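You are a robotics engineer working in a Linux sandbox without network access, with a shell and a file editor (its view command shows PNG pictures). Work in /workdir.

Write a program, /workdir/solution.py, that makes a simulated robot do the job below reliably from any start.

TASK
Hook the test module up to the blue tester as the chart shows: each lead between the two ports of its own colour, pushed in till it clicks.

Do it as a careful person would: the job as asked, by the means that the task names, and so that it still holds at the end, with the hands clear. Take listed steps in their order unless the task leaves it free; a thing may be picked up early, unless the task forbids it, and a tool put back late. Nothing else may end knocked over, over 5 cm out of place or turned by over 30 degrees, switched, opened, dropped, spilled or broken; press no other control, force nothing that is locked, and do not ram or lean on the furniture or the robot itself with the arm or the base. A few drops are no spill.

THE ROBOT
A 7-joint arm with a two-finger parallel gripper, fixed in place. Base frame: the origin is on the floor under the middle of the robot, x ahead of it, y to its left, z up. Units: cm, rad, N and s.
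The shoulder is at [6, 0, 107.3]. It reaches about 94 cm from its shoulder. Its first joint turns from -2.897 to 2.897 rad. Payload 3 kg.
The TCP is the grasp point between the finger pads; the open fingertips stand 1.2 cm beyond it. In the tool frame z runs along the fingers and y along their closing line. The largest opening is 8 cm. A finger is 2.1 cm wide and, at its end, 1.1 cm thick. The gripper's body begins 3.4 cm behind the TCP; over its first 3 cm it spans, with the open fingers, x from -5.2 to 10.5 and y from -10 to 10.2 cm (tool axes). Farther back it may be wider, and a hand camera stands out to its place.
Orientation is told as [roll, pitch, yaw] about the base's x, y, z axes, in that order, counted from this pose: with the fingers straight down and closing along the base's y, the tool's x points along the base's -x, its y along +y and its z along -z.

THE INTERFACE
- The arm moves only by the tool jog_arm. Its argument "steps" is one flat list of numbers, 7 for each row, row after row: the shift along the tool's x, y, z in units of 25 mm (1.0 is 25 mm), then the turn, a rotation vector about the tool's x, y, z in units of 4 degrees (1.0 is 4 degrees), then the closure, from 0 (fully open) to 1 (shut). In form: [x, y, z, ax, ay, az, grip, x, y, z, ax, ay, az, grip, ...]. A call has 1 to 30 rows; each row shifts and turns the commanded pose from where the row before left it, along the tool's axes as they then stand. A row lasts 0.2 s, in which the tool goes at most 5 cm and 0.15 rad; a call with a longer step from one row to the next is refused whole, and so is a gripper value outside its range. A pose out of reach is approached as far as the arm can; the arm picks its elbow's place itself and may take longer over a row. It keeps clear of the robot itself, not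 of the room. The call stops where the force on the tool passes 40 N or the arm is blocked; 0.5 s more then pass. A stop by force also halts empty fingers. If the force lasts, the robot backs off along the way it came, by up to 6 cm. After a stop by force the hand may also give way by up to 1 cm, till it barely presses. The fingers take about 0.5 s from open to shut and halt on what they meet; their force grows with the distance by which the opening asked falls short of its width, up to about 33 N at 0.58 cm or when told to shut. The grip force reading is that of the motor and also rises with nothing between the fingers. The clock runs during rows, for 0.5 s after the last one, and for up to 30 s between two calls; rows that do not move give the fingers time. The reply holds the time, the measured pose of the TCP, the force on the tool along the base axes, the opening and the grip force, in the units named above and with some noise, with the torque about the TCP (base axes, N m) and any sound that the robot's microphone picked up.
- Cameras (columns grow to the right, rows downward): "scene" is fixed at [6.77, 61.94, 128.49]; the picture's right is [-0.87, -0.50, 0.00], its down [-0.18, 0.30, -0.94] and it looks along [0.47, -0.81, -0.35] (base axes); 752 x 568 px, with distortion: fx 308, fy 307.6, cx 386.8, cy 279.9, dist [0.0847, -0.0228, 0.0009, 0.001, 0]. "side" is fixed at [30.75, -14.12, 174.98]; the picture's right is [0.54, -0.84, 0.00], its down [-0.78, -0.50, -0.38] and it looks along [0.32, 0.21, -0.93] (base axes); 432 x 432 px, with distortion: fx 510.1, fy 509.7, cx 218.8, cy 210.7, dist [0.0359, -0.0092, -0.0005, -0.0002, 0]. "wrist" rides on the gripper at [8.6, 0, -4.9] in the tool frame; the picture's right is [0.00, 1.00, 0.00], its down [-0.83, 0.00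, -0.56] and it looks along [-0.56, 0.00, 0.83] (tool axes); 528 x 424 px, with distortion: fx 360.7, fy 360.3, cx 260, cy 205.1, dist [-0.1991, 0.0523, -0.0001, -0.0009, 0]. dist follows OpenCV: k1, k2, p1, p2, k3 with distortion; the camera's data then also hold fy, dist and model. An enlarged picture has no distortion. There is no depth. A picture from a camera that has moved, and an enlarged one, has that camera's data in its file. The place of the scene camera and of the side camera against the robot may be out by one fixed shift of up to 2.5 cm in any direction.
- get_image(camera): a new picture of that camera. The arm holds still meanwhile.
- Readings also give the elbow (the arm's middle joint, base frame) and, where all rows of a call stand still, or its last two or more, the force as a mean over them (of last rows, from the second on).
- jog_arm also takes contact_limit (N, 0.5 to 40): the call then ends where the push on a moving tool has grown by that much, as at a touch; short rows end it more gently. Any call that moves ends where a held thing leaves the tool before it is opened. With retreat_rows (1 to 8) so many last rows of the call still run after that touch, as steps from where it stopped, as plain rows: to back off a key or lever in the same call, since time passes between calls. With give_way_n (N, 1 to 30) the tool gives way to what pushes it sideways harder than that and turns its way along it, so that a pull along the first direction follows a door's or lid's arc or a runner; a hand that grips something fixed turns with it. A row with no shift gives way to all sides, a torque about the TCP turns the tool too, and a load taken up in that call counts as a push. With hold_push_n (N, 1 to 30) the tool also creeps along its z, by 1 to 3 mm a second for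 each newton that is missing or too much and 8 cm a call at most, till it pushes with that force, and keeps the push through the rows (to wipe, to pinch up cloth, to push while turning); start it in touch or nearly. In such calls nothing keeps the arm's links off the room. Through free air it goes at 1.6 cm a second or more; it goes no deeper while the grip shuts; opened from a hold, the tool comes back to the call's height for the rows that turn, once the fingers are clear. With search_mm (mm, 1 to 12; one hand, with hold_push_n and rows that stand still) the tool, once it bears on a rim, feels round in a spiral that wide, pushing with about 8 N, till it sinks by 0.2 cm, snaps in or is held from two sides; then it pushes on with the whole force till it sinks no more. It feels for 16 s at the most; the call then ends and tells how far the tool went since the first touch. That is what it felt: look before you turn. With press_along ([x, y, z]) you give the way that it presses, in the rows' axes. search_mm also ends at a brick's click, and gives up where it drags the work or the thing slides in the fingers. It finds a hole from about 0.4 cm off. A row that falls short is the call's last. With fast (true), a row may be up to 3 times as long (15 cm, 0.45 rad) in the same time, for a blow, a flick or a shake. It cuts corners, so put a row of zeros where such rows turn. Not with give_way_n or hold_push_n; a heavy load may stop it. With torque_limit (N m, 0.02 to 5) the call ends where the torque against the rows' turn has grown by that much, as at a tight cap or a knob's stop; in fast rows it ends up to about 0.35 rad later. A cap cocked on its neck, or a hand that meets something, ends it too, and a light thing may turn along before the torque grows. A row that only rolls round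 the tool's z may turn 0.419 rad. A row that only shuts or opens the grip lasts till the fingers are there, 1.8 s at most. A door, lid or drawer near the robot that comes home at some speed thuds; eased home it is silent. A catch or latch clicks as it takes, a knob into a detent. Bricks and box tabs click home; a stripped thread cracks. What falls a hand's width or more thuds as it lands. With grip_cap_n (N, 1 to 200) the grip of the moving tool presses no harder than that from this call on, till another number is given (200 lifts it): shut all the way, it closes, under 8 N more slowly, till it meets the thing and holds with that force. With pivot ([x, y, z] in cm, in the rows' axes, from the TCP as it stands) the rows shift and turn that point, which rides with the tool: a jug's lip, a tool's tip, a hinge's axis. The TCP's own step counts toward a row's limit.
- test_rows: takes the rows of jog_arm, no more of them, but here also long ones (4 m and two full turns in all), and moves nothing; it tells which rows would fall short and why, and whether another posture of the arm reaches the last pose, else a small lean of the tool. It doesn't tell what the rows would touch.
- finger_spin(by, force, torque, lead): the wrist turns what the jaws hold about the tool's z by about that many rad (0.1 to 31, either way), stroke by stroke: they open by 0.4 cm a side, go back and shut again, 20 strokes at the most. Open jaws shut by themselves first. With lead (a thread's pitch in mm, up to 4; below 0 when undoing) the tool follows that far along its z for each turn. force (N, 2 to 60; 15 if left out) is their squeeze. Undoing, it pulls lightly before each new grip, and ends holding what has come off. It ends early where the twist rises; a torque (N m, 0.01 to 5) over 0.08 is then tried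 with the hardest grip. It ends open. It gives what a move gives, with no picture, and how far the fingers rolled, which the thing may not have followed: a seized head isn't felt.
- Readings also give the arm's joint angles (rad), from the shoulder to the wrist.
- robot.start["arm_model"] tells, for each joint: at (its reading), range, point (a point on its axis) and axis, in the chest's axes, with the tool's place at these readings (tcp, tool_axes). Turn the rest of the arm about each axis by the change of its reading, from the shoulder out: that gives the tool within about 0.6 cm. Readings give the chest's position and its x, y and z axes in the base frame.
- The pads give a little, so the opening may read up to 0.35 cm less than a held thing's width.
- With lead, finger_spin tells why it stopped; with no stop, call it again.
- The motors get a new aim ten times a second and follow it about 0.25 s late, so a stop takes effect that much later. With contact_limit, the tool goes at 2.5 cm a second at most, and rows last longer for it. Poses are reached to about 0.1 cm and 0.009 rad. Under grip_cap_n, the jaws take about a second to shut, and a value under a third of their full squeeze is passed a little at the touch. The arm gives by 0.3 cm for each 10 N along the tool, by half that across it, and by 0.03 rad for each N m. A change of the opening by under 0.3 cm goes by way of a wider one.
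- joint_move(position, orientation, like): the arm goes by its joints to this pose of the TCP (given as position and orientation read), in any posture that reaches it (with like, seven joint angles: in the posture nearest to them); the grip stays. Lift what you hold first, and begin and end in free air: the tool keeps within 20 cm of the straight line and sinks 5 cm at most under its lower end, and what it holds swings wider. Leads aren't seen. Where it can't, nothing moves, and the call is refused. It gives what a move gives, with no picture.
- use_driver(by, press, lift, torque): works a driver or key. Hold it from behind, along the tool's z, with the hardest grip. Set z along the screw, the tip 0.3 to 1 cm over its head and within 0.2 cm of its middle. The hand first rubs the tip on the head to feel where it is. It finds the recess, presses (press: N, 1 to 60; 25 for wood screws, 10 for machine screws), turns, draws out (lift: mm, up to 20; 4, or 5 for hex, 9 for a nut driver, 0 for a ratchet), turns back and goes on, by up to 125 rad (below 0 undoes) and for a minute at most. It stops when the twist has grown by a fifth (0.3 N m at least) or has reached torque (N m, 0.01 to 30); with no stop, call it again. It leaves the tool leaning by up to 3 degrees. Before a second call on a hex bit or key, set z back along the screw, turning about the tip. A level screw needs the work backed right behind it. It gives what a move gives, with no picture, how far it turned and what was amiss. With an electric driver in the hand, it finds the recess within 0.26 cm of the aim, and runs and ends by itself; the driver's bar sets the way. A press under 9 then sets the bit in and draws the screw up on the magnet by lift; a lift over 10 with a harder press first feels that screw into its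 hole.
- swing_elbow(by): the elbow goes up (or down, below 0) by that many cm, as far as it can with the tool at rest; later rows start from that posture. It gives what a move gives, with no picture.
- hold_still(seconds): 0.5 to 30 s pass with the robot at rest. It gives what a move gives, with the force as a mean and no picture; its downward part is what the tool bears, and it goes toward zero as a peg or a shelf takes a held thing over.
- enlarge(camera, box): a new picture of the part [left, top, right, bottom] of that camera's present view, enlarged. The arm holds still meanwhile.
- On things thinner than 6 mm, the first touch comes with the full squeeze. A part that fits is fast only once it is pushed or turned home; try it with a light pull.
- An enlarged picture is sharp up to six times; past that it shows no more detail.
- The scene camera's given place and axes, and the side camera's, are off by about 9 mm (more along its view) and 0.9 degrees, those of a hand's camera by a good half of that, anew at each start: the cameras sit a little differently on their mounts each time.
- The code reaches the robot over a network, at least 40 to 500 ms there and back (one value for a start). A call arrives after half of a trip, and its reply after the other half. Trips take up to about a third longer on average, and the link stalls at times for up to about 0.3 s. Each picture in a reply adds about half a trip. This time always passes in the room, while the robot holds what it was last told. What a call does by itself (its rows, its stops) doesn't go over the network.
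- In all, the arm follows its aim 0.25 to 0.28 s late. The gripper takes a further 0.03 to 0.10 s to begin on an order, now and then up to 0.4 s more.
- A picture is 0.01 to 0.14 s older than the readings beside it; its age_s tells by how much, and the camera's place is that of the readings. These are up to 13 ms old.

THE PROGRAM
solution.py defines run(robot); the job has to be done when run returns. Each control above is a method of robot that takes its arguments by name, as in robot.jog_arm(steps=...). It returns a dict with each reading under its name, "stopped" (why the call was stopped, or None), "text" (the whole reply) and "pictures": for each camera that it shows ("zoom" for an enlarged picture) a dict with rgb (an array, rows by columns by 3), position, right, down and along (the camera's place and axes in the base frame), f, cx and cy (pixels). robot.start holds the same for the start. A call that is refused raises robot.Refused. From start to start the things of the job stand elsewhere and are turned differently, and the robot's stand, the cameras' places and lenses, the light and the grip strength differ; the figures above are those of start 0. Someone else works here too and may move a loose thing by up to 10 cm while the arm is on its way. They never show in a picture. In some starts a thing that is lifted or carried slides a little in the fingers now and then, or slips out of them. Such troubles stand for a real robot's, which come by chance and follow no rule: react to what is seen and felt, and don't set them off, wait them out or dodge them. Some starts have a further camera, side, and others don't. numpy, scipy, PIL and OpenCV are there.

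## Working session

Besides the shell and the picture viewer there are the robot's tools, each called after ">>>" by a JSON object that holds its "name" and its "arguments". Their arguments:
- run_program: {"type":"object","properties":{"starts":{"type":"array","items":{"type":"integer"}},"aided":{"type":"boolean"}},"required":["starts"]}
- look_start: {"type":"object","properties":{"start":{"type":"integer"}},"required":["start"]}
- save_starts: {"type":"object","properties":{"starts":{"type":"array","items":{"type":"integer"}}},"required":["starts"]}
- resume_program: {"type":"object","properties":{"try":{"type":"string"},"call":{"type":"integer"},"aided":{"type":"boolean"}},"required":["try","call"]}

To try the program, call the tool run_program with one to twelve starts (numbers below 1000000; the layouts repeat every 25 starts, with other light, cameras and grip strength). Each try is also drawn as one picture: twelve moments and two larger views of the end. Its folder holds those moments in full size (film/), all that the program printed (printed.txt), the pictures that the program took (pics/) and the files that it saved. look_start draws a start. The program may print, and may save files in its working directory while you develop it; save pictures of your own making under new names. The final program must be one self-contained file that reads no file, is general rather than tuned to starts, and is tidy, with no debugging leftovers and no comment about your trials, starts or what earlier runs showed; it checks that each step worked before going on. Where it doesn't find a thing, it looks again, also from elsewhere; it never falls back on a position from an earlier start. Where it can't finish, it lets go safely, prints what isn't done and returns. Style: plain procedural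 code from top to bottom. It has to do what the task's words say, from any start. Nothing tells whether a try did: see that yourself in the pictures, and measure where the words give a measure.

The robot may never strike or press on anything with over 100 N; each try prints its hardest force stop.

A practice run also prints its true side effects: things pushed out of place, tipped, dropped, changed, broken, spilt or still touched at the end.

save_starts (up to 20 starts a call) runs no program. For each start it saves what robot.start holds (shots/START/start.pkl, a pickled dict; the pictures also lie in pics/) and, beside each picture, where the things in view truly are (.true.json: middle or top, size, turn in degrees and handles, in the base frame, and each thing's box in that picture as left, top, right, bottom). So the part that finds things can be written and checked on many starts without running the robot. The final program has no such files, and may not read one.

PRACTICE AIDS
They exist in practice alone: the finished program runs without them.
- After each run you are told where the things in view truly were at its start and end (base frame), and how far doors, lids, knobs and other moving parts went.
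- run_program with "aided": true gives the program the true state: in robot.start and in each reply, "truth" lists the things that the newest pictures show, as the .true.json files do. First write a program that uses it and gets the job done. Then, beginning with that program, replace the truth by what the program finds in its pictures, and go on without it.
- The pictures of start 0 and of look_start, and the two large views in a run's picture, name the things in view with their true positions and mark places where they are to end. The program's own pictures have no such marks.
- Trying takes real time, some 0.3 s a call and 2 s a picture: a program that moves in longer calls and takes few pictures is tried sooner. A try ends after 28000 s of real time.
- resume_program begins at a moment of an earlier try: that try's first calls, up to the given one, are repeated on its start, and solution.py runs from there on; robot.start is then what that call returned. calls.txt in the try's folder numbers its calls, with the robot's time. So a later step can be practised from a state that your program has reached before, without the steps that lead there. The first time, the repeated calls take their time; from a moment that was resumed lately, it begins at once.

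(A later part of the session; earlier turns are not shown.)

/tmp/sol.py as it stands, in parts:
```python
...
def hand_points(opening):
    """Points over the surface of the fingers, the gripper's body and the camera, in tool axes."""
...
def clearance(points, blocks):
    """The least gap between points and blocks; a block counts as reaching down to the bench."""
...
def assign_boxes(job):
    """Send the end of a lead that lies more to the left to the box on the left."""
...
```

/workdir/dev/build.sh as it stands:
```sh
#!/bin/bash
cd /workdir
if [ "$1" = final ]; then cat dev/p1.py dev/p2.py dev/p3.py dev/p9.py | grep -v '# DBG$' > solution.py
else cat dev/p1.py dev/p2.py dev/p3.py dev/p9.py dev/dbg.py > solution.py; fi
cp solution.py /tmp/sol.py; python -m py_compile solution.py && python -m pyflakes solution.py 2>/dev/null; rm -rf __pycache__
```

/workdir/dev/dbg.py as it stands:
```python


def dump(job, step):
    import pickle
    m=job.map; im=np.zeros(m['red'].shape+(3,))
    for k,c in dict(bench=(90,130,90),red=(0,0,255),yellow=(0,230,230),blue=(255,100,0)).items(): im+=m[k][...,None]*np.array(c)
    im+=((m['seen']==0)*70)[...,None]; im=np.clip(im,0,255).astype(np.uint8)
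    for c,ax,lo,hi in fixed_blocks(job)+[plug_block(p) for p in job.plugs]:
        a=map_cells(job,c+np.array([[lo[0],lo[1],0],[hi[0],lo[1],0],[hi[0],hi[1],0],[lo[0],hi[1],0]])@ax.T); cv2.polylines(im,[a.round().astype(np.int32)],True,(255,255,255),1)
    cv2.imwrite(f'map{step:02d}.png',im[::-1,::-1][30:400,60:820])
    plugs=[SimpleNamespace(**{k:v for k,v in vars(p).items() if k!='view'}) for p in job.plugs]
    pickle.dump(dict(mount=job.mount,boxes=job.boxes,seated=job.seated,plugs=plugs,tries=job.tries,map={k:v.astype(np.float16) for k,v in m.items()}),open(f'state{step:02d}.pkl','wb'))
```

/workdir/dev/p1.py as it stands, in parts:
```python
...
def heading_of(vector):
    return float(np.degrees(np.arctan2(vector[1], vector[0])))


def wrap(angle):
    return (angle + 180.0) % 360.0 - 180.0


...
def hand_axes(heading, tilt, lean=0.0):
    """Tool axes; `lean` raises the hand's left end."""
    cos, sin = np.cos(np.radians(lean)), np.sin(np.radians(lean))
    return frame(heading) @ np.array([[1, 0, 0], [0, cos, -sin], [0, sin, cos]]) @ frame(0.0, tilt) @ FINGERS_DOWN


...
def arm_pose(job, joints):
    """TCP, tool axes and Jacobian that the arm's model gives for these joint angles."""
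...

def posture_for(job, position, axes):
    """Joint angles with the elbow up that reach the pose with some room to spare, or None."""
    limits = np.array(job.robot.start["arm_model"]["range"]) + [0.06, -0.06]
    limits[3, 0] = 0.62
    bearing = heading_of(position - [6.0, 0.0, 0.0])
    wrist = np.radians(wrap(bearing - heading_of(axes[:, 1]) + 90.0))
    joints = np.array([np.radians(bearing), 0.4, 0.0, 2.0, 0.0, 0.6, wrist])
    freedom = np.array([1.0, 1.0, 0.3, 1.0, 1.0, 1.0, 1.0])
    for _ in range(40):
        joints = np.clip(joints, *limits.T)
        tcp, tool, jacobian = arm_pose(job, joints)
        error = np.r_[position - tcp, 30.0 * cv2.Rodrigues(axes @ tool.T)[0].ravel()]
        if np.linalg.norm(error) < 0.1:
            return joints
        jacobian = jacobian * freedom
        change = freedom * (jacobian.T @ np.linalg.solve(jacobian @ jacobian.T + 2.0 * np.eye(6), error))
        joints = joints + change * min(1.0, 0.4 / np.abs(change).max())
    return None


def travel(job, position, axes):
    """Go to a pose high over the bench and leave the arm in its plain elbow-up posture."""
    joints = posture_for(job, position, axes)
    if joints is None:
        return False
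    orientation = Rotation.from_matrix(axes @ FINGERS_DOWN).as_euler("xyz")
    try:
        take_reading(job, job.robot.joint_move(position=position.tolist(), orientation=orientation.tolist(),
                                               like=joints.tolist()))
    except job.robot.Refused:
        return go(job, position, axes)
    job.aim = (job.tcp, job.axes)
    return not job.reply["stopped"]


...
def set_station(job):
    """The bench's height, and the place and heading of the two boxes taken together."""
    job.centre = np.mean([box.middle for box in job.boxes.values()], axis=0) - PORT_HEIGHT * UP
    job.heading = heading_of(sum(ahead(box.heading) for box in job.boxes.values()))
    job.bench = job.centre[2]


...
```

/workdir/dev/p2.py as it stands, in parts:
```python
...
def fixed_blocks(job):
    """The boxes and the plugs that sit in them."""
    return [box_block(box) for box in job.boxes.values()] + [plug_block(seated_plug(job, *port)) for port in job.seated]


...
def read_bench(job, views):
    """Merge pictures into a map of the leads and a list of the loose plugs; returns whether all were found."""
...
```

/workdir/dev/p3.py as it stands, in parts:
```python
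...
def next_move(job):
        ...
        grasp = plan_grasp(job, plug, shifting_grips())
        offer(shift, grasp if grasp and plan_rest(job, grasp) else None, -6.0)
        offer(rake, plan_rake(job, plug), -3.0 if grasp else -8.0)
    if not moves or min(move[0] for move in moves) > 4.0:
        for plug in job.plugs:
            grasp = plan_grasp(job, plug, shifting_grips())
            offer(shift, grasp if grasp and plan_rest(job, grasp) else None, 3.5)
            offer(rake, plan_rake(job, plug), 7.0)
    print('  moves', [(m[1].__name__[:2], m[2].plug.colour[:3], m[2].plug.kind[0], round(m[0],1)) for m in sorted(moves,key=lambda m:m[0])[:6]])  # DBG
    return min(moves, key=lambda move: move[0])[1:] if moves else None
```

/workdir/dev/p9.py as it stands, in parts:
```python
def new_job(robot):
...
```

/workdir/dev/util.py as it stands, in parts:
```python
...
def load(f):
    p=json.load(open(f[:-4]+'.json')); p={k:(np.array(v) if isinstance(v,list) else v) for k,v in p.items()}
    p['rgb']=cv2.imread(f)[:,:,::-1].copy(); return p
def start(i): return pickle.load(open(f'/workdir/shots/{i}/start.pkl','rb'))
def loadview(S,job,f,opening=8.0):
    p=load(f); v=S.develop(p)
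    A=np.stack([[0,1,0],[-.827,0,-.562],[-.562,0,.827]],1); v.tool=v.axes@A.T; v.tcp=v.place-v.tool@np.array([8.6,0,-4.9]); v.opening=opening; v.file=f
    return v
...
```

```bash
cd /workdir; cat > /tmp/c.py <<'E'
import sys,time; sys.path.insert(0,'dev'); sys.path.insert(0,'/tmp')
from util import *; import sol as S; from sol import *
np.set_printoptions(precision=2,suppress=True,linewidth=200)
d='runs/008_start12'
i=int(d.split('start')[1]); job=new_job(SimpleNamespace(start=start(i))); st=pickle.load(open(d+'/state.pkl','rb')); job.mount=st['mount']; job.boxes=st['boxes']; set_station(job)
vs=[loadview(S,job,f) for f in sorted(glob.glob(d+'/pics/*wrist.png'))[-2:]]
read_bench(job,vs); assign_boxes(job); print(job.heading, job.centre, job.robot.start['arm_model']['range'])
for p in job.plugs:
    print(p.colour,p.kind,p.middle,round(p.heading),round(p.rise,1),[posture_for(job,p.middle,hand_axes(p.heading,t)) for t in (20,30)], clearance(p.middle+hand_points(4)@hand_axes(p.heading,30).T,fixed_blocks(job)))
E
python /tmp/c.py
```

```text
45.93586778824834 [50.01 59.46 73.93] [[-2.86234, 2.86234], [-1.72788, 1.72788], [-2.86234, 2.86234], [0.10472, 3.03687], [-2.86234, 2.86234], [-0.57596, 3.12414], [-3.64774, 2.07694]]
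red tester [50.77 32.71 74.93] 311 -0.0 [None, None] 7.58236831379751
black module [14.43 61.85 74.93] 139 -0.0 [array([ 1.32,  0.73,  0.11,  1.95,  0.69,  0.35, -1.67]), array([ 1.26,  0.74,  0.16,  1.94,  1.06,  0.4 , -2.04])] 12.693057995909761
blue tester [63.99 30.01 74.78] 313 -0.0 [array([ 0.58,  0.81, -0.07,  1.78, -0.57,  0.56,  1.85]), None] -0.45148382421633293
yellow module [16.9  78.92 74.78] 133 -0.0 [array([ 1.37,  1.18,  0.05,  1.09,  0.37,  0.69, -1.2 ]), array([ 1.33,  1.16,  0.1 ,  1.17,  0.63,  0.6 , -1.45])] -1.2163118711186702
black tester [58.79 22.82 74.93] -42 -0.0 [array([ 0.53,  0.65, -0.12,  2.1 , -0.79,  0.36,  1.91]), None] 8.274895512691764
blue module [20.88 70.02 74.78] 133 -0.0 [array([ 1.28,  0.93,  0.07,  1.58,  0.51,  0.5 , -1.43]), array([ 1.22,  0.93,  0.12,  1.59,  0.82,  0.48, -1.74])] 2.3604662101437355
red module [11.96 77.28 74.93] 127 -0.0 [array([ 1.43,  1.07,  0.05,  1.31,  0.38,  0.54, -1.08]), array([ 1.38,  1.06,  0.13,  1.37,  0.67,  0.42, -1.38])] 3.9271465734666458
yellow tester [54.93 34.26 74.78] -68 0.0 [None, None] 1.6388911882241541
```

```bash
cd /workdir; python - <<'E'
s=open('dev/p1.py').read()
old=s[s.index("def posture_for"):s.index("def travel")]
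new='''def posture_for(job, position, axes):
    """Joint angles with the elbow up that reach the pose with some room to spare, or None."""
    low, high = (np.array(job.robot.start["arm_model"]["range"]) + [0.1, -0.1]).T
    low[2], high[2], low[3] = -1.0, 1.0, 0.62
    bearing = heading_of(position - [6.0, 0.0, 0.0])
    wrist = np.radians(wrap(bearing - heading_of(axes[:, 1]) + 135.0) - 45.0)
    joints = np.array([np.radians(bearing), 0.6, 0.0, 1.9, 0.0, 0.6, wrist])
    for _ in range(25):
        joints = np.clip(joints, low, high)
        tcp, tool, jacobian = arm_pose(job, joints)
        error = np.r_[position - tcp, 30.0 * cv2.Rodrigues(axes @ tool.T)[0].ravel()]
        if np.linalg.norm(error) < 0.1:
            return joints
        freedom = np.array([1.0, 1.0, 0.3, 1.0, 1.0, 1.0, 1.0])
        for _ in range(2):
            free = jacobian * freedom
            change = freedom * (free.T @ np.linalg.solve(free @ free.T + 0.5 * np.eye(6), error))
            freedom[((joints <= low) & (change < 0)) | ((joints >= high) & (change > 0))] = 0.0
        joints = joints + change * min(1.0, 0.4 / (np.abs(change).max() + 1e-9))
    return None


'''
s=s.replace(old,new)
open('dev/p1.py','w').write(s)
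E
dev/build.sh; python /tmp/c.py; cat runs/006_start0/printed.txt | cut -c1-400 | head -60
```

```text
45.93586778824834 [50.01 59.46 73.93] [[-2.86234, 2.86234], [-1.72788, 1.72788], [-2.86234, 2.86234], [0.10472, 3.03687], [-2.86234, 2.86234], [-0.57596, 3.12414], [-3.64774, 2.07694]]
red tester [50.77 32.71 74.93] 311 -0.0 [array([ 1.01,  0.65, -0.33,  2.14, -0.39,  0.41,  1.96]), array([ 1.37,  0.78, -0.62,  2.13, -0.23,  0.43,  1.94])] 7.58236831379751
black module [14.43 61.85 74.93] 139 -0.0 [array([ 1.3 ,  0.73,  0.13,  1.96,  0.67,  0.35, -1.65]), array([ 1.23,  0.74,  0.19,  1.94,  1.03,  0.38, -2.02])] 12.693057995909761
blue tester [63.99 30.01 74.78] 313 -0.0 [array([ 0.59,  0.81, -0.08,  1.78, -0.56,  0.55,  1.84]), array([ 0.81,  0.84, -0.28,  1.78, -0.61,  0.56,  1.97])] -0.45148382421633293
yellow module [16.9  78.92 74.78] 133 -0.0 [array([ 1.36,  1.18,  0.05,  1.1 ,  0.37,  0.69, -1.2 ]), array([ 1.32,  1.16,  0.11,  1.17,  0.61,  0.59, -1.45])] -1.2163118711186702
black tester [58.79 22.82 74.93] -42 -0.0 [array([ 0.55,  0.65, -0.14,  2.1 , -0.75,  0.35,  1.88]), array([ 0.99,  0.74, -0.53,  2.13, -0.65,  0.27,  1.95])] 8.274895512691764
blue module [20.88 70.02 74.78] 133 -0.0 [array([ 1.27,  0.93,  0.08,  1.58,  0.5 ,  0.5 , -1.42]), array([ 1.21,  0.93,  0.14,  1.6 ,  0.8 ,  0.47, -1.73])] 2.3604662101437355
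red module [11.96 77.28 74.93] 127 -0.0 [array([ 1.43,  1.07,  0.06,  1.31,  0.38,  0.54, -1.08]), array([ 1.38,  1.06,  0.13,  1.37,  0.66,  0.42, -1.37])] 3.9271465734666458
yellow tester [54.93 34.26 74.78] -68 0.0 [array([ 1.1 ,  0.8 , -0.43,  1.91, -0.03,  0.62,  1.98]), array([ 1.38,  0.96, -0.69,  1.84,  0.13,  0.74,  1.93])] 1.6388911882241541
down 8.7 [45.44, 28.65, 75.69] [0.0, -0.524, 1.637] [-0.1, -0.5, -0.1] [0.0, -0.01, 0.0] 4.03 0.0 [] {}
shut 9.9 [45.44, 28.65, 75.7] [0.0, -0.524, 1.637] [1.0, -0.1, -0.1] [0.01, 0.0, 0.0] 1.94 33.1 ['chest axes: [[1.0, 0.0, 0.0], [0.0, 1.0, 0.0], [0.0, 0.0, 1.0]]'] {}
up 11.9 [45.28, 28.53, 83.56] [-0.002, -0.524, 1.646] [-0.2, 0.4, 0.5] [0.04, 0.08, 0.03] 1.94 32.8 [] {}
carried 15.1 [61.6, 32.48, 83.31] [0.003, -0.527, 0.168] [-0.6, -0.1, -0.6] [-0.02, -0.05, 0.06] 1.94 33.0 [] {}
pre 16.5 [65.66, 32.96, 79.31] [0.0, -0.524, 0.168] [0.6, -0.1, -0.3] [-0.02, 0.0, 0.01] 1.94 33.2 [] {}
pre 17.5 [65.51, 33.09, 79.28] [0.0, -0.522, 0.176] [0.2, -1.2, 0.4] [-0.01, -0.01, 0.05] 1.94 33.1 [] {}
  left 2.03 [ 0.3 -0.8 -1.1] None ['chest axes: [[1.0, 0.0, 0.0], [0.0, 1.0, 0.0], [0.0, 0.0, 1.0]]']
  left 1.86 [ 0.1 -0.9  0. ] None ['chest axes: [[1.0, 0.0, 0.0], [0.0, 1.0, 0.0], [0.0, 0.0, 1.0]]']
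  left 1.67 [-0.1 -0.3 -0.6] None ['chest axes: [[1.0, 0.0, 0.0], [0.0, 1.0, 0.0], [0.0, 0.0, 1.0]]']
  left 1.57 [-0.8 -0.5 -0.1] None ['chest axes: [[1.0, 0.0, 0.0], [0.0, 1.0, 0.0], [0.0, 0.0, 1.0]]']
  left 1.37 [-2.1 -3.4 -3.3] None ['chest axes: [[1.0, 0.0, 0.0], [0.0, 1.0, 0.0001], [0.0, -0.0001, 1.0]]']
  left 1.21 [-4.2 -3.3 -1.7] None ['chest axes: [[1.0, 0.0, 0.0], [0.0, 1.0, 0.0001], [0.0, -0.0001, 1.0]]']
  left 0.94 [-4.4 -2.4 -2.1] None ['chest axes: [[1.0, 0.0, 0.0], [0.0, 1.0, 0.0001], [0.0, -0.0001, 1.0]]']
  left 0.79 [-4.6 -2.5 -2.8] None ['chest axes: [[1.0, 0.0, 0.0001], [0.0, 1.0, 0.0001], [-0.0001, -0.0001, 1.0]]']
  left 0.73 [-9.8 -2.6 -1.3] None ['chest axes: [[1.0, 0.0, 0.0002], [0.0, 1.0, 0.0001], [-0.0002, -0.0001, 1.0]]']
  left 0.65 [-13.1  -4.6   1.2] None ['chest axes: [[1.0, 0.0, 0.0003], [0.0, 1.0, 0.0002], [-0.0003, -0.0002, 1.0]]']
  left 0.54 [-16.5  -6.3   3.3] None ['chest axes: [[1.0, 0.0, 0.0004], [0.0, 1.0, 0.0002], [-0.0004, -0.0002, 1.0]]']
  left 0.27 [-13.3  -4.5   1.8] None ['chest axes: [[1.0, 0.0, 0.0003], [0.0, 1.0, 0.0002], [-0.0003, -0.0002, 1.0]]', 'heard: snap']
  left 0.16 [-16.  -6.   2.] None ['chest axes: [[1.0, 0.0, 0.0004], [0.0, 1.0, 0.0002], [-0.0004, -0.0002, 1.0]]']
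  left 0.15 [-20.4  -3.9   3.2] None ['chest axes: [[1.0, 0.0, 0.0005], [0.0, 1.0, 0.0002], [-0.0005, -0.0002, 1.0]]']
time: 40.5
position: [67.56, 33.44, 79.3]
orientation: [-0.002, -0.512, 0.173]
wrist_force: [-19.4, -7.3, 3.2]
mean force: [-18.45, -7.49, 2.45]
moment: [0.0, 0.13, -0.11]
opening: 1.94
grasp_force: 32.6
joint angles: [1.148, 0.955, -0.588, 1.784, 1.1, 0.164, -0.358]
elbow: [22.51, 25.61, 120.05]
joints allow a turn about the tool's z of: [2.443, -4.887]
chest position: [-0.05, -0.02, 107.31]
chest axes: [[1.0, 0.0, 0.0005], [0.0, 1.0, 0.0002], [-0.0005, -0.0002, 1.0]]
open 42.6 [67.59, 33.44, 79.28] [-0.002, -0.508, 0.174] [0.2, 0.7, 0.4] [-0.04, -0.02, 0.0] 3.05 0.1 ['chest axes: [[1.0, 0.0, 0.0], [0.0, 1.0, 0.0], [0.0, 0.0, 1.0]]'] {}
away 44.4 [66.17, 33.31, 83.17] [0.004, -0.517, 0.173] [-0.5, 0.4, 0.7] [-0.02, 0.01, 0.02] 3.05 0.2 [] {}
away 45.8 [62.09, 32.77, 93.35] [0.004, -0.517, 0.173] [-0.4, -0.4, -0.2] [0.0, 0.0, -0.01] 3.05 0.1 [] {}
down 54.4 [57.52, -22.75, 75.58] [0.0, -0.524, -1.534] [0.9, 0.4, 0.7] [0.0, 0.0, 0.01] 4.04 0.0 [] {}
shut 55.6 [57.51, -22.74, 75.55] [0.0, -0.524, -1.534] [0.1, 0.5, 2.7] [0.0, 0.0, -0.01] 1.54 33.0 ['chest axes: [[1.0, 0.0, 0.0], [0.0, 1.0, 0.0], [0.0, 0.0, 1.0]]'] {}
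up 57.8 [57.33, -23.02, 83.74] [0.0, -0.524, -1.534] [0.1, -0.5, 0.2] [-0.06, 0.0, 0.0] 1.53 33.1 [] {}
carried 60.8 [60.22, -20.29, 83.3] [0.0, -0.52, -0.155] [0.0, 0.3, 0.3] [0.02, -0.04, -0.02] 1.54 32.3 [] {}
pre 62.4 [64.91, -21.14, 79.25] [-0.002, -0.531, -0.155] [0.7, -0.3, -0.2] [-0.02, 0.03, 0.03] 1.53 32.7 [] {}
pre 63.4 [64.68, -20.95, 79.31] [0.0, -0.518, -0.157] [0.3, 0.8, -0.1] [0.02, -0.03, 0.0] 1.53 33.2 [] {}
  left 1.37 [-0.6 -0.5  0.2] None ['chest axes: [[1.0, 0.0, 0.0], [0.0, 1.0, 0.0], [0.0, 0.0, 1.0]]']
  left 1.21 [ 0.2 -0.6 -1.5] None ['chest axes: [[1.0, 0.0, 0.0], [0.0, 1.0, 0.0], [0.0, 0.0, 1.0]]']
  left 1.04 [-1.  -2.4 -0.9] None ['chest axes: [[1.0, 0.0, 0.0001], [0.0, 1.0, 0.0], [-0.0001, 0.0, 1.0]]']
  left 0.85 [-2.9 -1.5  0.3] None ['chest axes: [[1.0, 0.0, 0.0001], [0.0, 1.0, 0.0], [-0.0001, 0.0, 1.0]]']
  left 0.75 [-4.4 -0.9  0.5] None ['chest axes: [[1.0, 0.0, 0.0001], [0.0, 1.0, 0.0], [-0.0001, 0.0, 1.0]]']
  left 0.68 [-7.9 -1.3  0.6] None ['chest axes: [[1.0, 0.0, 0.0002], [0.0, 1.0, 0.0], [-0.0002, 0.0, 1.0]]']
  left 0.57 [-11.5  -2.    1.6] None ['chest axes: [[1.0, 0.0, 0.0003], [0.0, 1.0, 0.0], [-0.0003, 0.0, 1.0]]']
  left 0.35 [-10.   -1.1   1.1] None ['chest axes: [[1.0, 0.0, 0.0002], [0.0, 1.0, 0.0], [-0.0002, 0.0, 1.0]]']
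  left 0.2 [-13.1  -0.7   1.6] None ['chest axes: [[1.0, 0.0, 0.0003], [0.0, 1.0, 0.0], [-0.0003, 0.0, 1.0]]', 'heard: snap']
  left 0.2 [-19.7  -0.1   2.5] None ['chest axes: [[1.0, 0.0, 0.0005], [0.0, 1.0, -0.0001], [-0.0005, 0.0001, 1.0]]']
  left 0.19 [-25.5   0.7   2.2] None ['chest axes: [[1.0, 0.0, 0.0006], [0.0, 1.0, -0.0001], [-0.0006, 0.0001, 1.0]]']
time: 81.7
position: [66.06, -21.27, 79.42]
orientation: [-0.003, -0.506, -0.157]
wrist_force: [-25.1, 4.7, 2.2]
mean force: [-24.9, 4.42, 3.68]
moment: [0.02, 0.19, 0.07]
opening: 1.53
```

```bash
cd /workdir; sed -i "s/round(m\[0\],1))/round(float(m[0]),1))/" dev/p3.py; dev/build.sh; python /tmp/a.py
```

```text
10 True []
  moves [('ra', 'blu', 't', -6.9), ('sh', 'yel', 't', -4.9), ('sh', 'bla', 'm', -4.5), ('sh', 'blu', 'm', -3.6), ('ra', 'blu', 'm', -2.9), ('ra', 'bla', 'm', -2.8)]
   4.8 6.0
12 True []
  moves [('sh', 'blu', 't', -4.7), ('ra', 'blu', 't', -2.9), ('pl', 'red', 'm', 1.7), ('pl', 'yel', 't', 1.7), ('pl', 'yel', 'm', 1.8), ('pl', 'bla', 'm', 1.8)]
   4.0 2.5
13 False []
  moves [('ra', 'red', 'm', -7.9), ('ra', 'blu', 't', -7.7), ('ra', 'yel', 't', -7.4), ('pl', 'red', 't', 1.3), ('pl', 'bla', 'm', 1.4), ('pl', 'bla', 't', 1.7)]
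   4.7 4.9
14 True []
  moves [('ra', 'yel', 't', -7.8), ('sh', 'blu', 't', -5.2), ('sh', 'blu', 'm', -4.6), ('ra', 'blu', 'm', -2.9), ('ra', 'blu', 't', -2.7), ('pl', 'yel', 'm', 1.7)]
   6.6 4.4
16 True []
  moves [('ra', 'blu', 'm', -7.8), ('ra', 'yel', 'm', -7.5), ('sh', 'blu', 't', -3.4), ('ra', 'blu', 't', -1.1), ('pl', 'red', 't', 1.0), ('pl', 'yel', 't', 1.4)]
   2.9 3.9
18 True []
  moves [('pl', 'yel', 'm', 1.0), ('pl', 'bla', 'm', 1.4), ('pl', 'red', 't', 1.4), ('pl', 'blu', 't', 1.5), ('pl', 'red', 'm', 1.7), ('pl', 'yel', 't', 2.0)]
   3.7 0.7
20 True []
  moves [('sh', 'yel', 't', -5.2), ('sh', 'yel', 'm', -3.9), ('ra', 'yel', 'm', -2.9), ('ra', 'yel', 't', -2.4), ('pl', 'blu', 't', 1.3), ('pl', 'bla', 'm', 1.7)]
   4.7 3.8
24 True []
  moves [('sh', 'blu', 't', -3.4), ('sh', 'yel', 't', -3.1), ('ra', 'blu', 't', -2.8), ('ra', 'yel', 't', -2.4), ('pl', 'bla', 't', 1.1), ('pl', 'bla', 'm', 1.3)]
   3.3 2.8
4 True []
  moves [('ra', 'yel', 't', -6.8), ('ra', 'blu', 't', -5.4), ('sh', 'yel', 'm', -5.1), ('ra', 'yel', 'm', -2.9), ('pl', 'red', 't', 1.0), ('pl', 'blu', 'm', 1.4)]
   2.9 2.7
5 True []
  moves [('ra', 'yel', 't', -7.8), ('sh', 'blu', 't', -5.1), ('ra', 'blu', 'm', -4.3), ('ra', 'blu', 't', -2.5), ('pl', 'bla', 'm', 1.4), ('pl', 'bla', 't', 1.7)]
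   1.8 3.4
7 True []
  moves [('ra', 'blu', 'm', -7.9), ('pl', 'yel', 'm', 1.1), ('pl', 'bla', 'm', 1.7), ('pl', 'blu', 't', 1.7), ('pl', 'red', 'm', 2.3), ('pl', 'bla', 't', 4.3)]
   1.9 0.9
8 True []
  moves [('sh', 'blu', 'm', -4.6), ('sh', 'bla', 'm', -4.3), ('ra', 'blu', 'm', -2.9), ('ra', 'bla', 'm', -2.7), ('pl', 'yel', 'm', 1.2), ('pl', 'yel', 't', 1.5)]
   2.6 1.8
```

>>> {"name": "run_program", "arguments": {"starts": [18]}}

```text
start 18: the program ran to its end; ended at 1400 s after 840 calls; force stops 1, the hardest at 40 N; side effects: none; picture: runs/009_start18/film.png
truly, at the start (base frame, cm): red lead middle [4.0, 45.9, 74.4]; red plug middle [-25.8, 46.2, 75.0], turned -96.0 degrees; red plug middle [33.8, 45.7, 75.0], turned -94.0 degrees; black lead middle [-3.0, 50.5, 74.4]; black plug middle [-32.8, 50.2, 75.0], turned -102.0 degrees; black plug middle [26.7, 49.2, 75.0], turned -111.0 degrees; yellow lead middle [5.2, 54.3, 74.4]; yellow plug middle [-24.0, 54.0, 74.8], turned 85.0 degrees; yellow plug middle [34.4, 55.7, 74.8], turned 89.0 degrees; blue lead middle [15.7, 54.0, 74.3]; blue plug middle [-13.3, 58.0, 74.8], turned 91.0 degrees; blue plug middle [44.7, 49.6, 74.8], turned 80.0 degrees; test module middle [-15.1, 73.8, 78.4], turned 11.0 degrees
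truly, at the end (base frame, cm): red lead middle [-19.2, 42.9, 66.2]; red plug middle [-24.0, 64.2, 78.8], turned 144.0 degrees; red plug middle [-17.6, 36.7, 39.9], turned -64.0 degrees; black lead middle [-0.6, 51.2, 76.0]; black plug middle [-17.1, 65.4, 78.8], turned 88.0 degrees; black plug middle [14.7, 64.6, 78.8], turned -114.0 degrees; yellow lead middle [11.3, 52.5, 75.6]; yellow plug middle [-14.2, 52.5, 74.8], turned -133.0 degrees; yellow plug middle [31.5, 64.9, 78.8], turned -111.0 degrees; blue lead middle [14.4, 45.1, 72.3]; blue plug middle [12.9, 40.2, 53.3], turned 111.0 degrees; blue plug middle [20.3, 64.5, 78.8], turned -18.0 degrees; blue tester middle [19.9, 73.7, 80.5], turned 2.0 degrees; test module middle [-15.1, 73.8, 78.4], turned 10.0 degrees
commanded pose now lies on the row's line, as far along as the tool got [0.0, 1.8, 2.7]
  rake end [ 0.01 -0.04  0.81] None [-0.4, 0.2, -0.5]
  moves [('sh', 'blu', 'm', 10.6), ('pl', 'blu', 'm', 12.1), ('ra', 'blu', 'm', 13.4)]
15 shift blue module t 908.0 1
  look q1.00 d[ 0.02 -0.04 -0.  ] h-0.5 r-0.0
  look q1.00 d[ 0.1  -0.04 -0.07] h-0.3 r-2.3
  grip 0.0 [ 0.01 -0.06  0.02] [0.03 0.03 0.41] F[-1.4, -1.0, 8.3]
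  moves [('pl', 'blu', 'm', 12.2), ('ra', 'blu', 'm', 13.5), ('sh', 'blu', 'm', 13.6)]
16 plug_in blue module t 965.4 1
  look q0.93 d[-0.04  0.02 -0.01] h-0.1 r-0.1
  look q0.86 d[ 0.06  0.03 -0.04] h0.2 r-2.2
  touch [-0.01 -0.03  0.27] [0.3, 0.1, 1.7]
  grip 1.53 [-0.02 -0.03  0.27] [-0.02 -0.04  0.23] F[1.1, 0.1, -0.2]
  carry h13.0 True None 1.53 F[-0.1, 0.5, -0.2]
  carry h10.5 True None 1.53 F[0.3, -0.2, -0.4]
  moves [('sh', 'blu', 'm', 13.3), ('pl', 'blu', 'm', 13.5), ('ra', 'blu', 'm', 13.7)]
17 shift blue module t 1040.3 1
  look q0.98 d[ 0.03 -0.03 -0.  ] h-0.3 r-0.1
  look q0.97 d[ 0.11 -0.02 -0.05] h-0.3 r-2.6
  grip 1.55 [ 0.05  0.01 -0.03] [ 0.04  0.02 -0.03] F[-0.3, -0.5, 0.6]
  carry h8.5 True None 1.55 F[0.8, 0.6, -0.2]
  moves [('pl', 'blu', 'm', 13.4), ('sh', 'blu', 'm', 15.8)]
18 plug_in blue module t 1105.8 1
  look q0.90 d[ 0.2  -0.01  0.  ] h0.0 r0.0
  look q0.76 d[ 0.14 -0.02  0.12] h-0.1 r1.3
  grip 1.57 [0.03 0.04 0.07] [0.03 0.06 0.07] F[-0.1, 0.5, 0.1]
  carry h13.0 True None 1.57 F[-0.4, 0.7, -0.9]
  carry h17.0 True None 1.57 F[0.0, -0.6, -1.3]
  moves [('sh', 'blu', 'm', 15.8), ('pl', 'blu', 'm', 16.4)]
19 shift blue module t 1187.8 1
  look q0.88 d[ 0.13 -0.04 -0.  ] h-0.2 r-0.0
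  look q0.89 d[ 0.16 -0.03  0.06] h-0.1 r1.4
  grip 1.56 [-0.03  0.06  0.09] [0.01 0.03 0.09] F[0.0, 0.9, -0.1]
  carry h8.5 True None 1.56 F[-0.7, -0.1, 0.1]
  moves [('pl', 'blu', 'm', 16.4), ('sh', 'blu', 'm', 18.7)]
20 plug_in blue module t 1259.1 1
  look q0.85 d[-0.05  0.   -0.01] h0.1 r-0.1
  look q0.87 d[ 0.06  0.01 -0.06] h0.2 r-2.8
  grip 1.53 [-0.    0.13  0.05] [0.01 0.11 0.04] F[0.0, 0.3, -0.3]
  carry h13.0 True None 1.52 F[-0.5, -0.2, 0.7]
  carry h17.0 True None 1.52 F[-0.6, -0.5, -0.5]
  moves [('ra', 'blu', 'm', 14.0), ('sh', 'blu', 'm', 18.7), ('pl', 'blu', 'm', 19.5)]
21 rake blue module t 1341.0 1
  rake down [-0.11 -0.12  0.01] None [0.0, 0.1, 0.0]
  rake end [-0.05 -0.13 -0.12] None [0.2, -0.5, 0.3]
  moves []
Not done (no loose plug can be found and reached). Not plugged in: blue in the module, red in the tester.
```

```bash
cd /workdir; head -120 runs/009_start18/printed.txt | cut -c1-260
```

```text
DBG calib [17, 14] 0.135 [(array([-13.89,  67.45,  78.89]), np.float64(-259.34)), (array([20.22, 66.27, 78.89]), np.float64(-267.84))]
  moves [('pl', 'yel', 'm', 1.0), ('pl', 'bla', 'm', 1.3), ('pl', 'red', 't', 1.4), ('pl', 'blu', 't', 1.5), ('pl', 'red', 'm', 1.7), ('pl', 'yel', 't', 2.0)]
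0 plug_in yellow module t 58.5 8
  look q1.00 d[ 0.01  0.03 -0.  ] h0.1 r-0.1
  look q1.00 d[ 0.08  0.04 -0.03] h0.0 r-2.1
  grip 1.54 [-0.18 -0.12  0.04] [-0.18 -0.11  0.04] F[-0.5, 0.3, -0.2]
  carry h13.0 True None 1.54 F[-0.6, 0.6, -0.4]
  push1 short 0.67 None F[-2.1  2.6 -1.4] snaps 0
  push2 short -0.09 stopped in row 8: the force on the tool changed by as much as was asked; the commanded pose now lies on the row's line, as far along as the tool got F[-1.1  1.6  0.6] snaps 1
  moves [('sh', 'blu', 'm', -4.8), ('ra', 'blu', 'm', -2.8), ('pl', 'bla', 'm', 1.3), ('pl', 'red', 't', 1.4), ('pl', 'blu', 't', 1.5), ('pl', 'red', 'm', 1.7)]
1 shift blue module t 110.1 7
  look q0.91 d[ 0.   -0.04 -0.01] h0.4 r-0.1
  look q1.00 d[ 0.11 -0.08 -0.1 ] h0.0 r-2.3
  grip 1.55 [ 0.01 -0.04  0.01] [-0.02 -0.02  0.03] F[-0.1, 0.7, -0.4]
  carry h8.5 True None 1.55 F[0.3, -0.5, -0.3]
  moves [('sh', 'yel', 't', -5.5), ('ra', 'yel', 't', -2.8), ('pl', 'bla', 'm', 1.3), ('pl', 'red', 'm', 1.7), ('pl', 'blu', 't', 2.0), ('pl', 'red', 't', 2.2)]
2 shift yellow tester t 154.2 7
  look q1.00 d[-0.01  0.03 -0.  ] h0.8 r-0.0
  look q1.00 d[ 0.03  0.02 -0.  ] h0.4 r-2.0
  grip 1.58 [ 0.06  0.1  -0.01] [ 0.05  0.09 -0.02] F[0.3, -0.8, 0.3]
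  carry h10.5 True None 1.58 F[-0.9, 0.3, 0.2]
  moves [('pl', 'bla', 'm', 1.3), ('pl', 'red', 'm', 1.7), ('pl', 'red', 't', 1.9), ('pl', 'blu', 't', 2.0), ('pl', 'blu', 'm', 2.9), ('pl', 'bla', 't', 7.7)]
3 plug_in black module t 201.1 7
  look q0.82 d[-0.19  0.13 -0.  ] h6.7 r-0.1
  look q0.76 d[ 0.14  0.1  -0.07] h7.8 r-3.3
  grip 1.93 [-0.03  0.07 -0.01] [-0.    0.1  -0.02] F[-0.1, -0.5, 1.0]
  carry h8.5 True None 1.93 F[-0.4, 0.2, -0.3]
  push1 short 0.82 None F[-3.3  1.2 -2.5] snaps 0
  push2 short -0.27 stopped in row 9: the force on the tool changed by as much as was asked; the commanded pose now lies on the row's line, as far along as the tool got F[-2.4 -0.9  0.1] snaps 1
  moves [('pl', 'yel', 't', 1.4), ('pl', 'red', 'm', 1.7), ('pl', 'blu', 't', 2.0), ('pl', 'red', 't', 2.2), ('pl', 'blu', 'm', 2.9), ('pl', 'bla', 't', 3.0)]
4 plug_in yellow tester t 248.1 6
  look q1.00 d[-0.03 -0.01  0.  ] h2.2 r-0.1
  look q1.00 d[ 0.02 -0.01  0.  ] h1.9 r-3.5
  grip 1.55 [-0.06  0.04  0.1 ] [-0.06  0.03  0.11] F[-0.6, 1.1, 0.0]
  carry h17.0 True None 1.55 F[0.2, -0.2, 1.1]
  push1 short 0.64 None F[-3.4  2.2  0.2] snaps 0
  push2 short -0.07 stopped in row 8: the force on the tool changed by as much as was asked; the commanded pose now lies on the row's line, as far along as the tool got F[-2.8  0.5 -0.1] snaps 1
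  moves [('pl', 'red', 'm', 1.7), ('pl', 'red', 't', 1.7), ('pl', 'blu', 't', 2.0), ('pl', 'bla', 't', 2.1), ('pl', 'blu', 'm', 2.3)]
5 plug_in red module t 303.1 5
  look q1.00 d[ 0.11  0.01 -0.01] h2.1 r-0.1
  look q1.00 d[ 0.16  0.01 -0.04] h2.2 r-1.4
  grip 1.95 [-0.05 -0.08  0.08] [-0.05 -0.06  0.07] F[0.1, -0.6, -0.2]
  carry h8.5 True None 1.95 F[0.8, -0.2, -0.9]
  push1 short 0.65 None F[-3.8  0.6 -1. ] snaps 0
  push2 short -0.21 stopped in row 8: the force on the tool changed by as much as was asked; the commanded pose now lies on the row's line, as far along as the tool got F[ 1.4  0.  -0.3] snaps 1
  moves [('pl', 'blu', 't', 2.0), ('pl', 'blu', 'm', 2.1)]
6 plug_in blue tester t 354.2 4
  look q1.00 d[ 0.06  0.05 -0.01] h-1.4 r-0.1
  look q1.00 d[ 0.19  0.05 -0.08] h-1.2 r-2.2
  grip 1.57 [-0.1   0.06  0.09] [-0.1   0.07  0.09] F[0.4, 0.1, 1.0]
  carry h17.0 True None 1.57 F[-0.1, 0.5, -0.2]
  push1 short 0.69 None F[-2.1  1.2 -1.5] snaps 0
  push2 short -0.08 stopped in row 8: the force on the tool changed by as much as was asked; the commanded pose now lies on the row's line, as far along as the tool got F[-3.   2.1 -0.5] snaps 1
  moves [('pl', 'blu', 'm', 2.1), ('pl', 'bla', 't', 3.2)]
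7 plug_in blue module t 408.7 3
  look q0.85 d[ 0.09  0.03 -0.01] h-0.4 r-0.1
  look q0.90 d[ 0.2   0.02 -0.07] h-0.5 r-2.1
  grip 1.6 [-0.06  0.02 -0.  ] [0.01 0.   0.18] F[0.5, -0.9, -0.8]
  carry h13.0 True None 1.54 F[0.1, -0.9, -0.2]
  carry h17.0 True None 1.54 F[-0.1, 0.1, 0.3]
  moves [('pl', 'blu', 'm', 4.1), ('sh', 'bla', 't', 5.1), ('sh', 'red', 't', 5.6), ('sh', 'blu', 'm', 7.1), ('ra', 'blu', 'm', 7.7)]
8 plug_in blue module t 459.0 3
  look q0.95 d[-0.02  0.   -0.  ] h1.7 r-0.1
  look q1.00 d[ 0.09  0.01 -0.05] h1.7 r-2.2
  grip 1.55 [ 0.06 -0.04 -0.07] [ 0.05 -0.04 -0.07] F[0.0, -0.3, 0.5]
  carry h13.0 True None 1.55 F[-0.2, -0.3, 0.6]
  carry h17.0 True None 1.55 F[-0.4, -0.1, -0.4]
  moves [('sh', 'bla', 't', 5.0), ('sh', 'red', 't', 5.6), ('sh', 'blu', 'm', 7.1), ('pl', 'blu', 'm', 7.1), ('ra', 'blu', 'm', 7.7)]
9 shift black tester t 513.5 3
  look q0.96 d[-0.    0.04  0.01] h-2.3 r0.0
  look q0.90 d[-0.01  0.02  0.11] h-2.3 r-0.7
  grip 1.92 [ 0.03  0.04 -0.03] [ 0.02  0.04 -0.01] F[-0.3, -0.6, -0.1]
  carry h8.5 True None 1.92 F[-0.3, -0.8, -0.1]
  moves [('pl', 'bla', 't', 0.8), ('pl', 'blu', 'm', 6.7)]
10 plug_in black tester t 587.4 2
  look q0.86 d[ 0.14  0.03 -0.01] h0.2 r-0.2
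  look q0.88 d[ 0.25  0.04 -0.01] h0.1 r-4.3
  grip 1.93 [-0.02  0.11 -0.06] [-0.02  0.11 -0.05] F[1.2, -0.2, -0.5]
  carry h8.5 True None 1.93 F[-0.6, -1.4, -0.8]
  push1 short 0.79 None F[-6.8  0.1 -2.3] snaps 0
  push2 short -0.20 stopped in row 9: the force on the tool changed by as much as was asked; the commanded pose now lies on the row's line, as far along as the tool got F[-1.1  0.9 -0.3] snaps 1
  moves [('pl', 'blu', 'm', 6.6), ('sh', 'blu', 'm', 6.9), ('ra', 'blu', 'm', 7.8)]
11 plug_in blue module t 661.1 1
  look q0.93 d[-0.05  0.01 -0.01] h-1.8 r-0.1
  look q1.00 d[ 0.06  0.01 -0.05] h-1.8 r-2.5
  grip 1.54 [-0.03 -0.03  0.01] [-0.04 -0.02 -0.01] F[0.1, 0.5, -0.7]
  carry h13.0 True None 1.54 F[-0.6, 0.3, -0.4]
  carry h17.0 True None 1.54 F[0.2, -0.1, 1.0]
  moves [('sh', 'blu', 'm', 7.6), ('ra', 'blu', 'm', 7.8), ('pl', 'blu', 'm', 10.4)]
12 shift blue module t 734.8 1
  look q0.93 d[-0.02  0.   -0.01] h0.1 r-0.1
  look q1.00 d[ 0.12  0.01 -0.04] h0.7 r-3.0
  grip 1.57 [ 0.1   0.01 -0.  ] [ 0.1  -0.    0.01] F[0.0, 0.4, 0.5]
  carry h8.5 True None 1.57 F[-0.7, 0.1, -1.0]
  moves [('ra', 'blu', 'm', 7.6), ('pl', 'blu', 'm', 9.5), ('sh', 'blu', 'm', 9.7)]
13 rake blue module t 800.6 1
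  rake down [ 0.03 -0.06 -0.02] None [-0.6, -0.4, -1.1]
  rake end [ 0.11 -0.05  0.03] None [-0.4, 0.8, -0.3]
  moves [('ra', 'blu', 'm', 10.5), ('sh', 'blu', 'm', 10.6), ('pl', 'blu', 'm', 12.0)]
14 rake blue module t 855.0 1
  rake down [ 0.24 -0.14  0.86] stopped in row 26: the force on the tool changed by as much as was asked; the commanded pose now lies on the row's line, as far along as the tool got [0.0, 1.8, 2.7]
  rake end [ 0.01 -0.04  0.81] None [-0.4, 0.2, -0.5]
  moves [('sh', 'blu', 'm', 10.6), ('pl', 'blu', 'm', 12.1), ('ra', 'blu', 'm', 13.4)]
15 shift blue module t 908.0 1
  look q1.00 d[ 0.02 -0.04 -0.  ] h-0.5 r-0.0
  look q1.00 d[ 0.1  -0.04 -0.07] h-0.3 r-2.3
  grip 0.0 [ 0.01 -0.06  0.02] [0.03 0.03 0.41] F[-1.4, -1.0, 8.3]
  moves [('pl', 'blu', 'm', 12.2), ('ra', 'blu', 'm', 13.5), ('sh', 'blu', 'm', 13.6)]
16 plug_in blue module t 965.4 1
  look q0.93 d[-0.04  0.02 -0.01] h-0.1 r-0.1
  look q0.86 d[ 0.06  0.03 -0.04] h0.2 r-2.2
  touch [-0.01 -0.03  0.27] [0.3, 0.1, 1.7]
  grip 1.53 [-0.02 -0.03  0.27] [-0.02 -0.04  0.23] F[1.1, 0.1, -0.2]
  carry h13.0 True None 1.53 F[-0.1, 0.5, -0.2]
  carry h10.5 True None 1.53 F[0.3, -0.2, -0.4]
  moves [('sh', 'blu', 'm', 13.3), ('pl', 'blu', 'm', 13.5), ('ra', 'blu', 'm', 13.7)]
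17 shift blue module t 1040.3 1
  look q0.98 d[ 0.03 -0.03 -0.  ] h-0.3 r-0.1
  look q0.97 d[ 0.11 -0.02 -0.05] h-0.3 r-2.6
  grip 1.55 [ 0.05  0.01 -0.03] [ 0.04  0.02 -0.03] F[-0.3, -0.5, 0.6]
```

View /workdir/runs/009_start18/film.png

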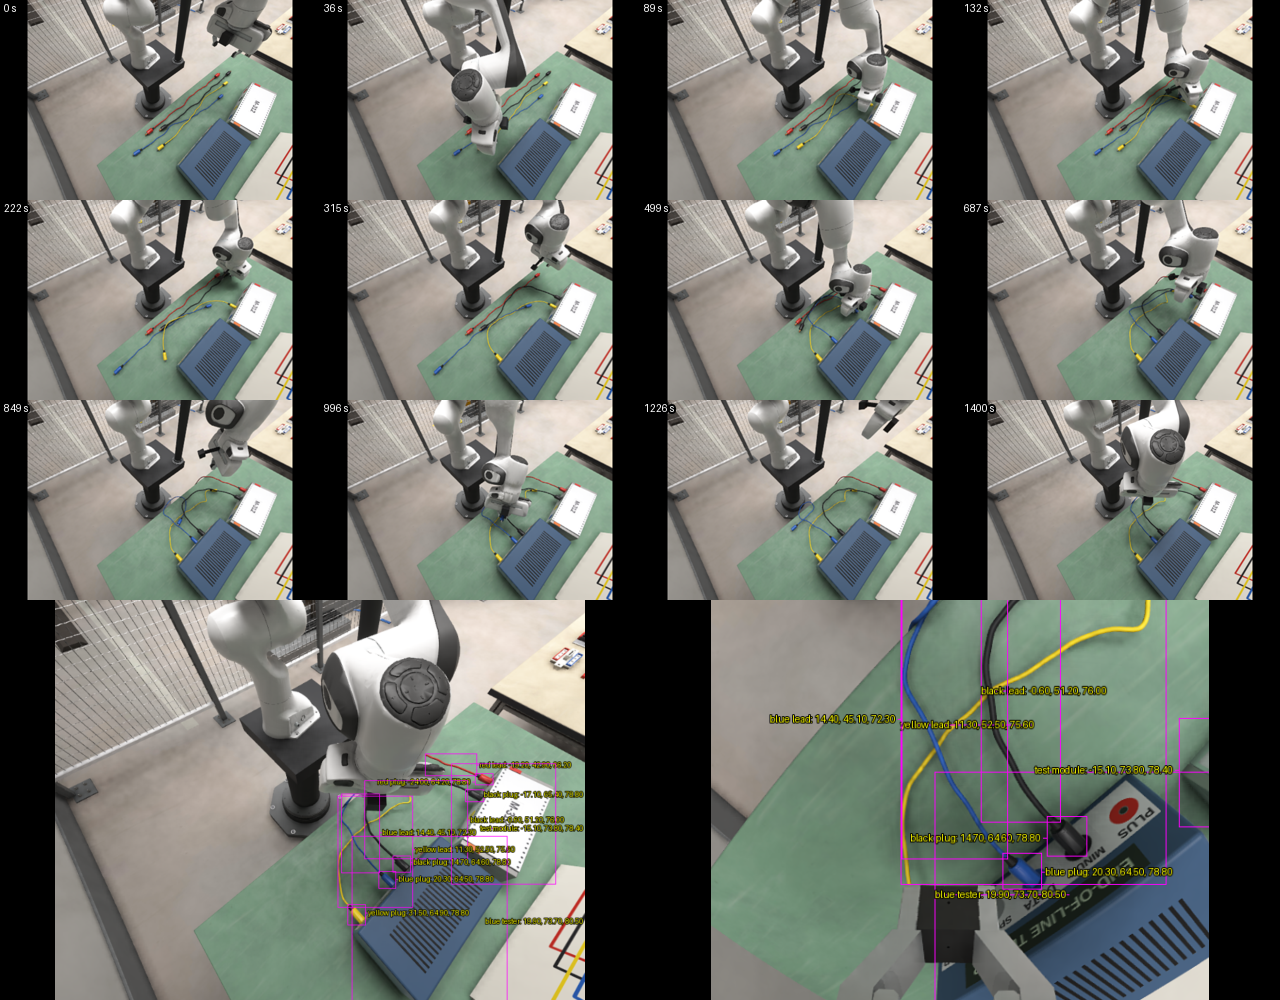

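```bash
cd /workdir; ls -la --time-style=full-iso runs/009_start18 | sed -n '4,8p'; ls -la --time-style=full-iso solution.py; python - <<'E'
import cv2,numpy as np,glob
fs=sorted(glob.glob('runs/009_start18/map*.png'))
ims=[cv2.resize(cv2.imread(f),None,fx=.66,fy=.66,interpolation=cv2.INTER_AREA) for f in fs][:18]
for i,im in enumerate(ims): cv2.putText(im,str(i),(5,25),0,.8,(255,255,255),2)
cv2.imwrite('/tmp/m.png',np.vstack([np.hstack(ims[j:j+3]) for j in range(0,18,3)]))
E
head -5 runs/009_start18/calls.txt | cut -c1-250; grep -n -i "stop\|40 N" runs/009_start18/calls.txt | cut -c1-200 | head -30
```

```text
-rw-r--r--  1 agent agent   17766 1970-01-01 00:00:00.000000000 +0000 calls.txt
drwxr-xr-x  2 agent agent    4096 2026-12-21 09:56:55.027010966 +0000 film
-rw-r--r--  1 agent agent 1505863 1970-01-01 00:00:00.000000000 +0000 film.png
-rw-r--r--  1 agent agent   40073 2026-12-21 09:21:45.237152841 +0000 map00.png
-rw-r--r--  1 agent agent   40851 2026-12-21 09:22:58.170253503 +0000 map01.png
-rw-r--r-- 1 agent agent 55194 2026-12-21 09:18:26.202931394 +0000 solution.py
1 5.5 s jog_arm
2 6.8 s hold_still
3 7.0 s get_image
4 9.2 s joint_move
5 10.4 s hold_still
```

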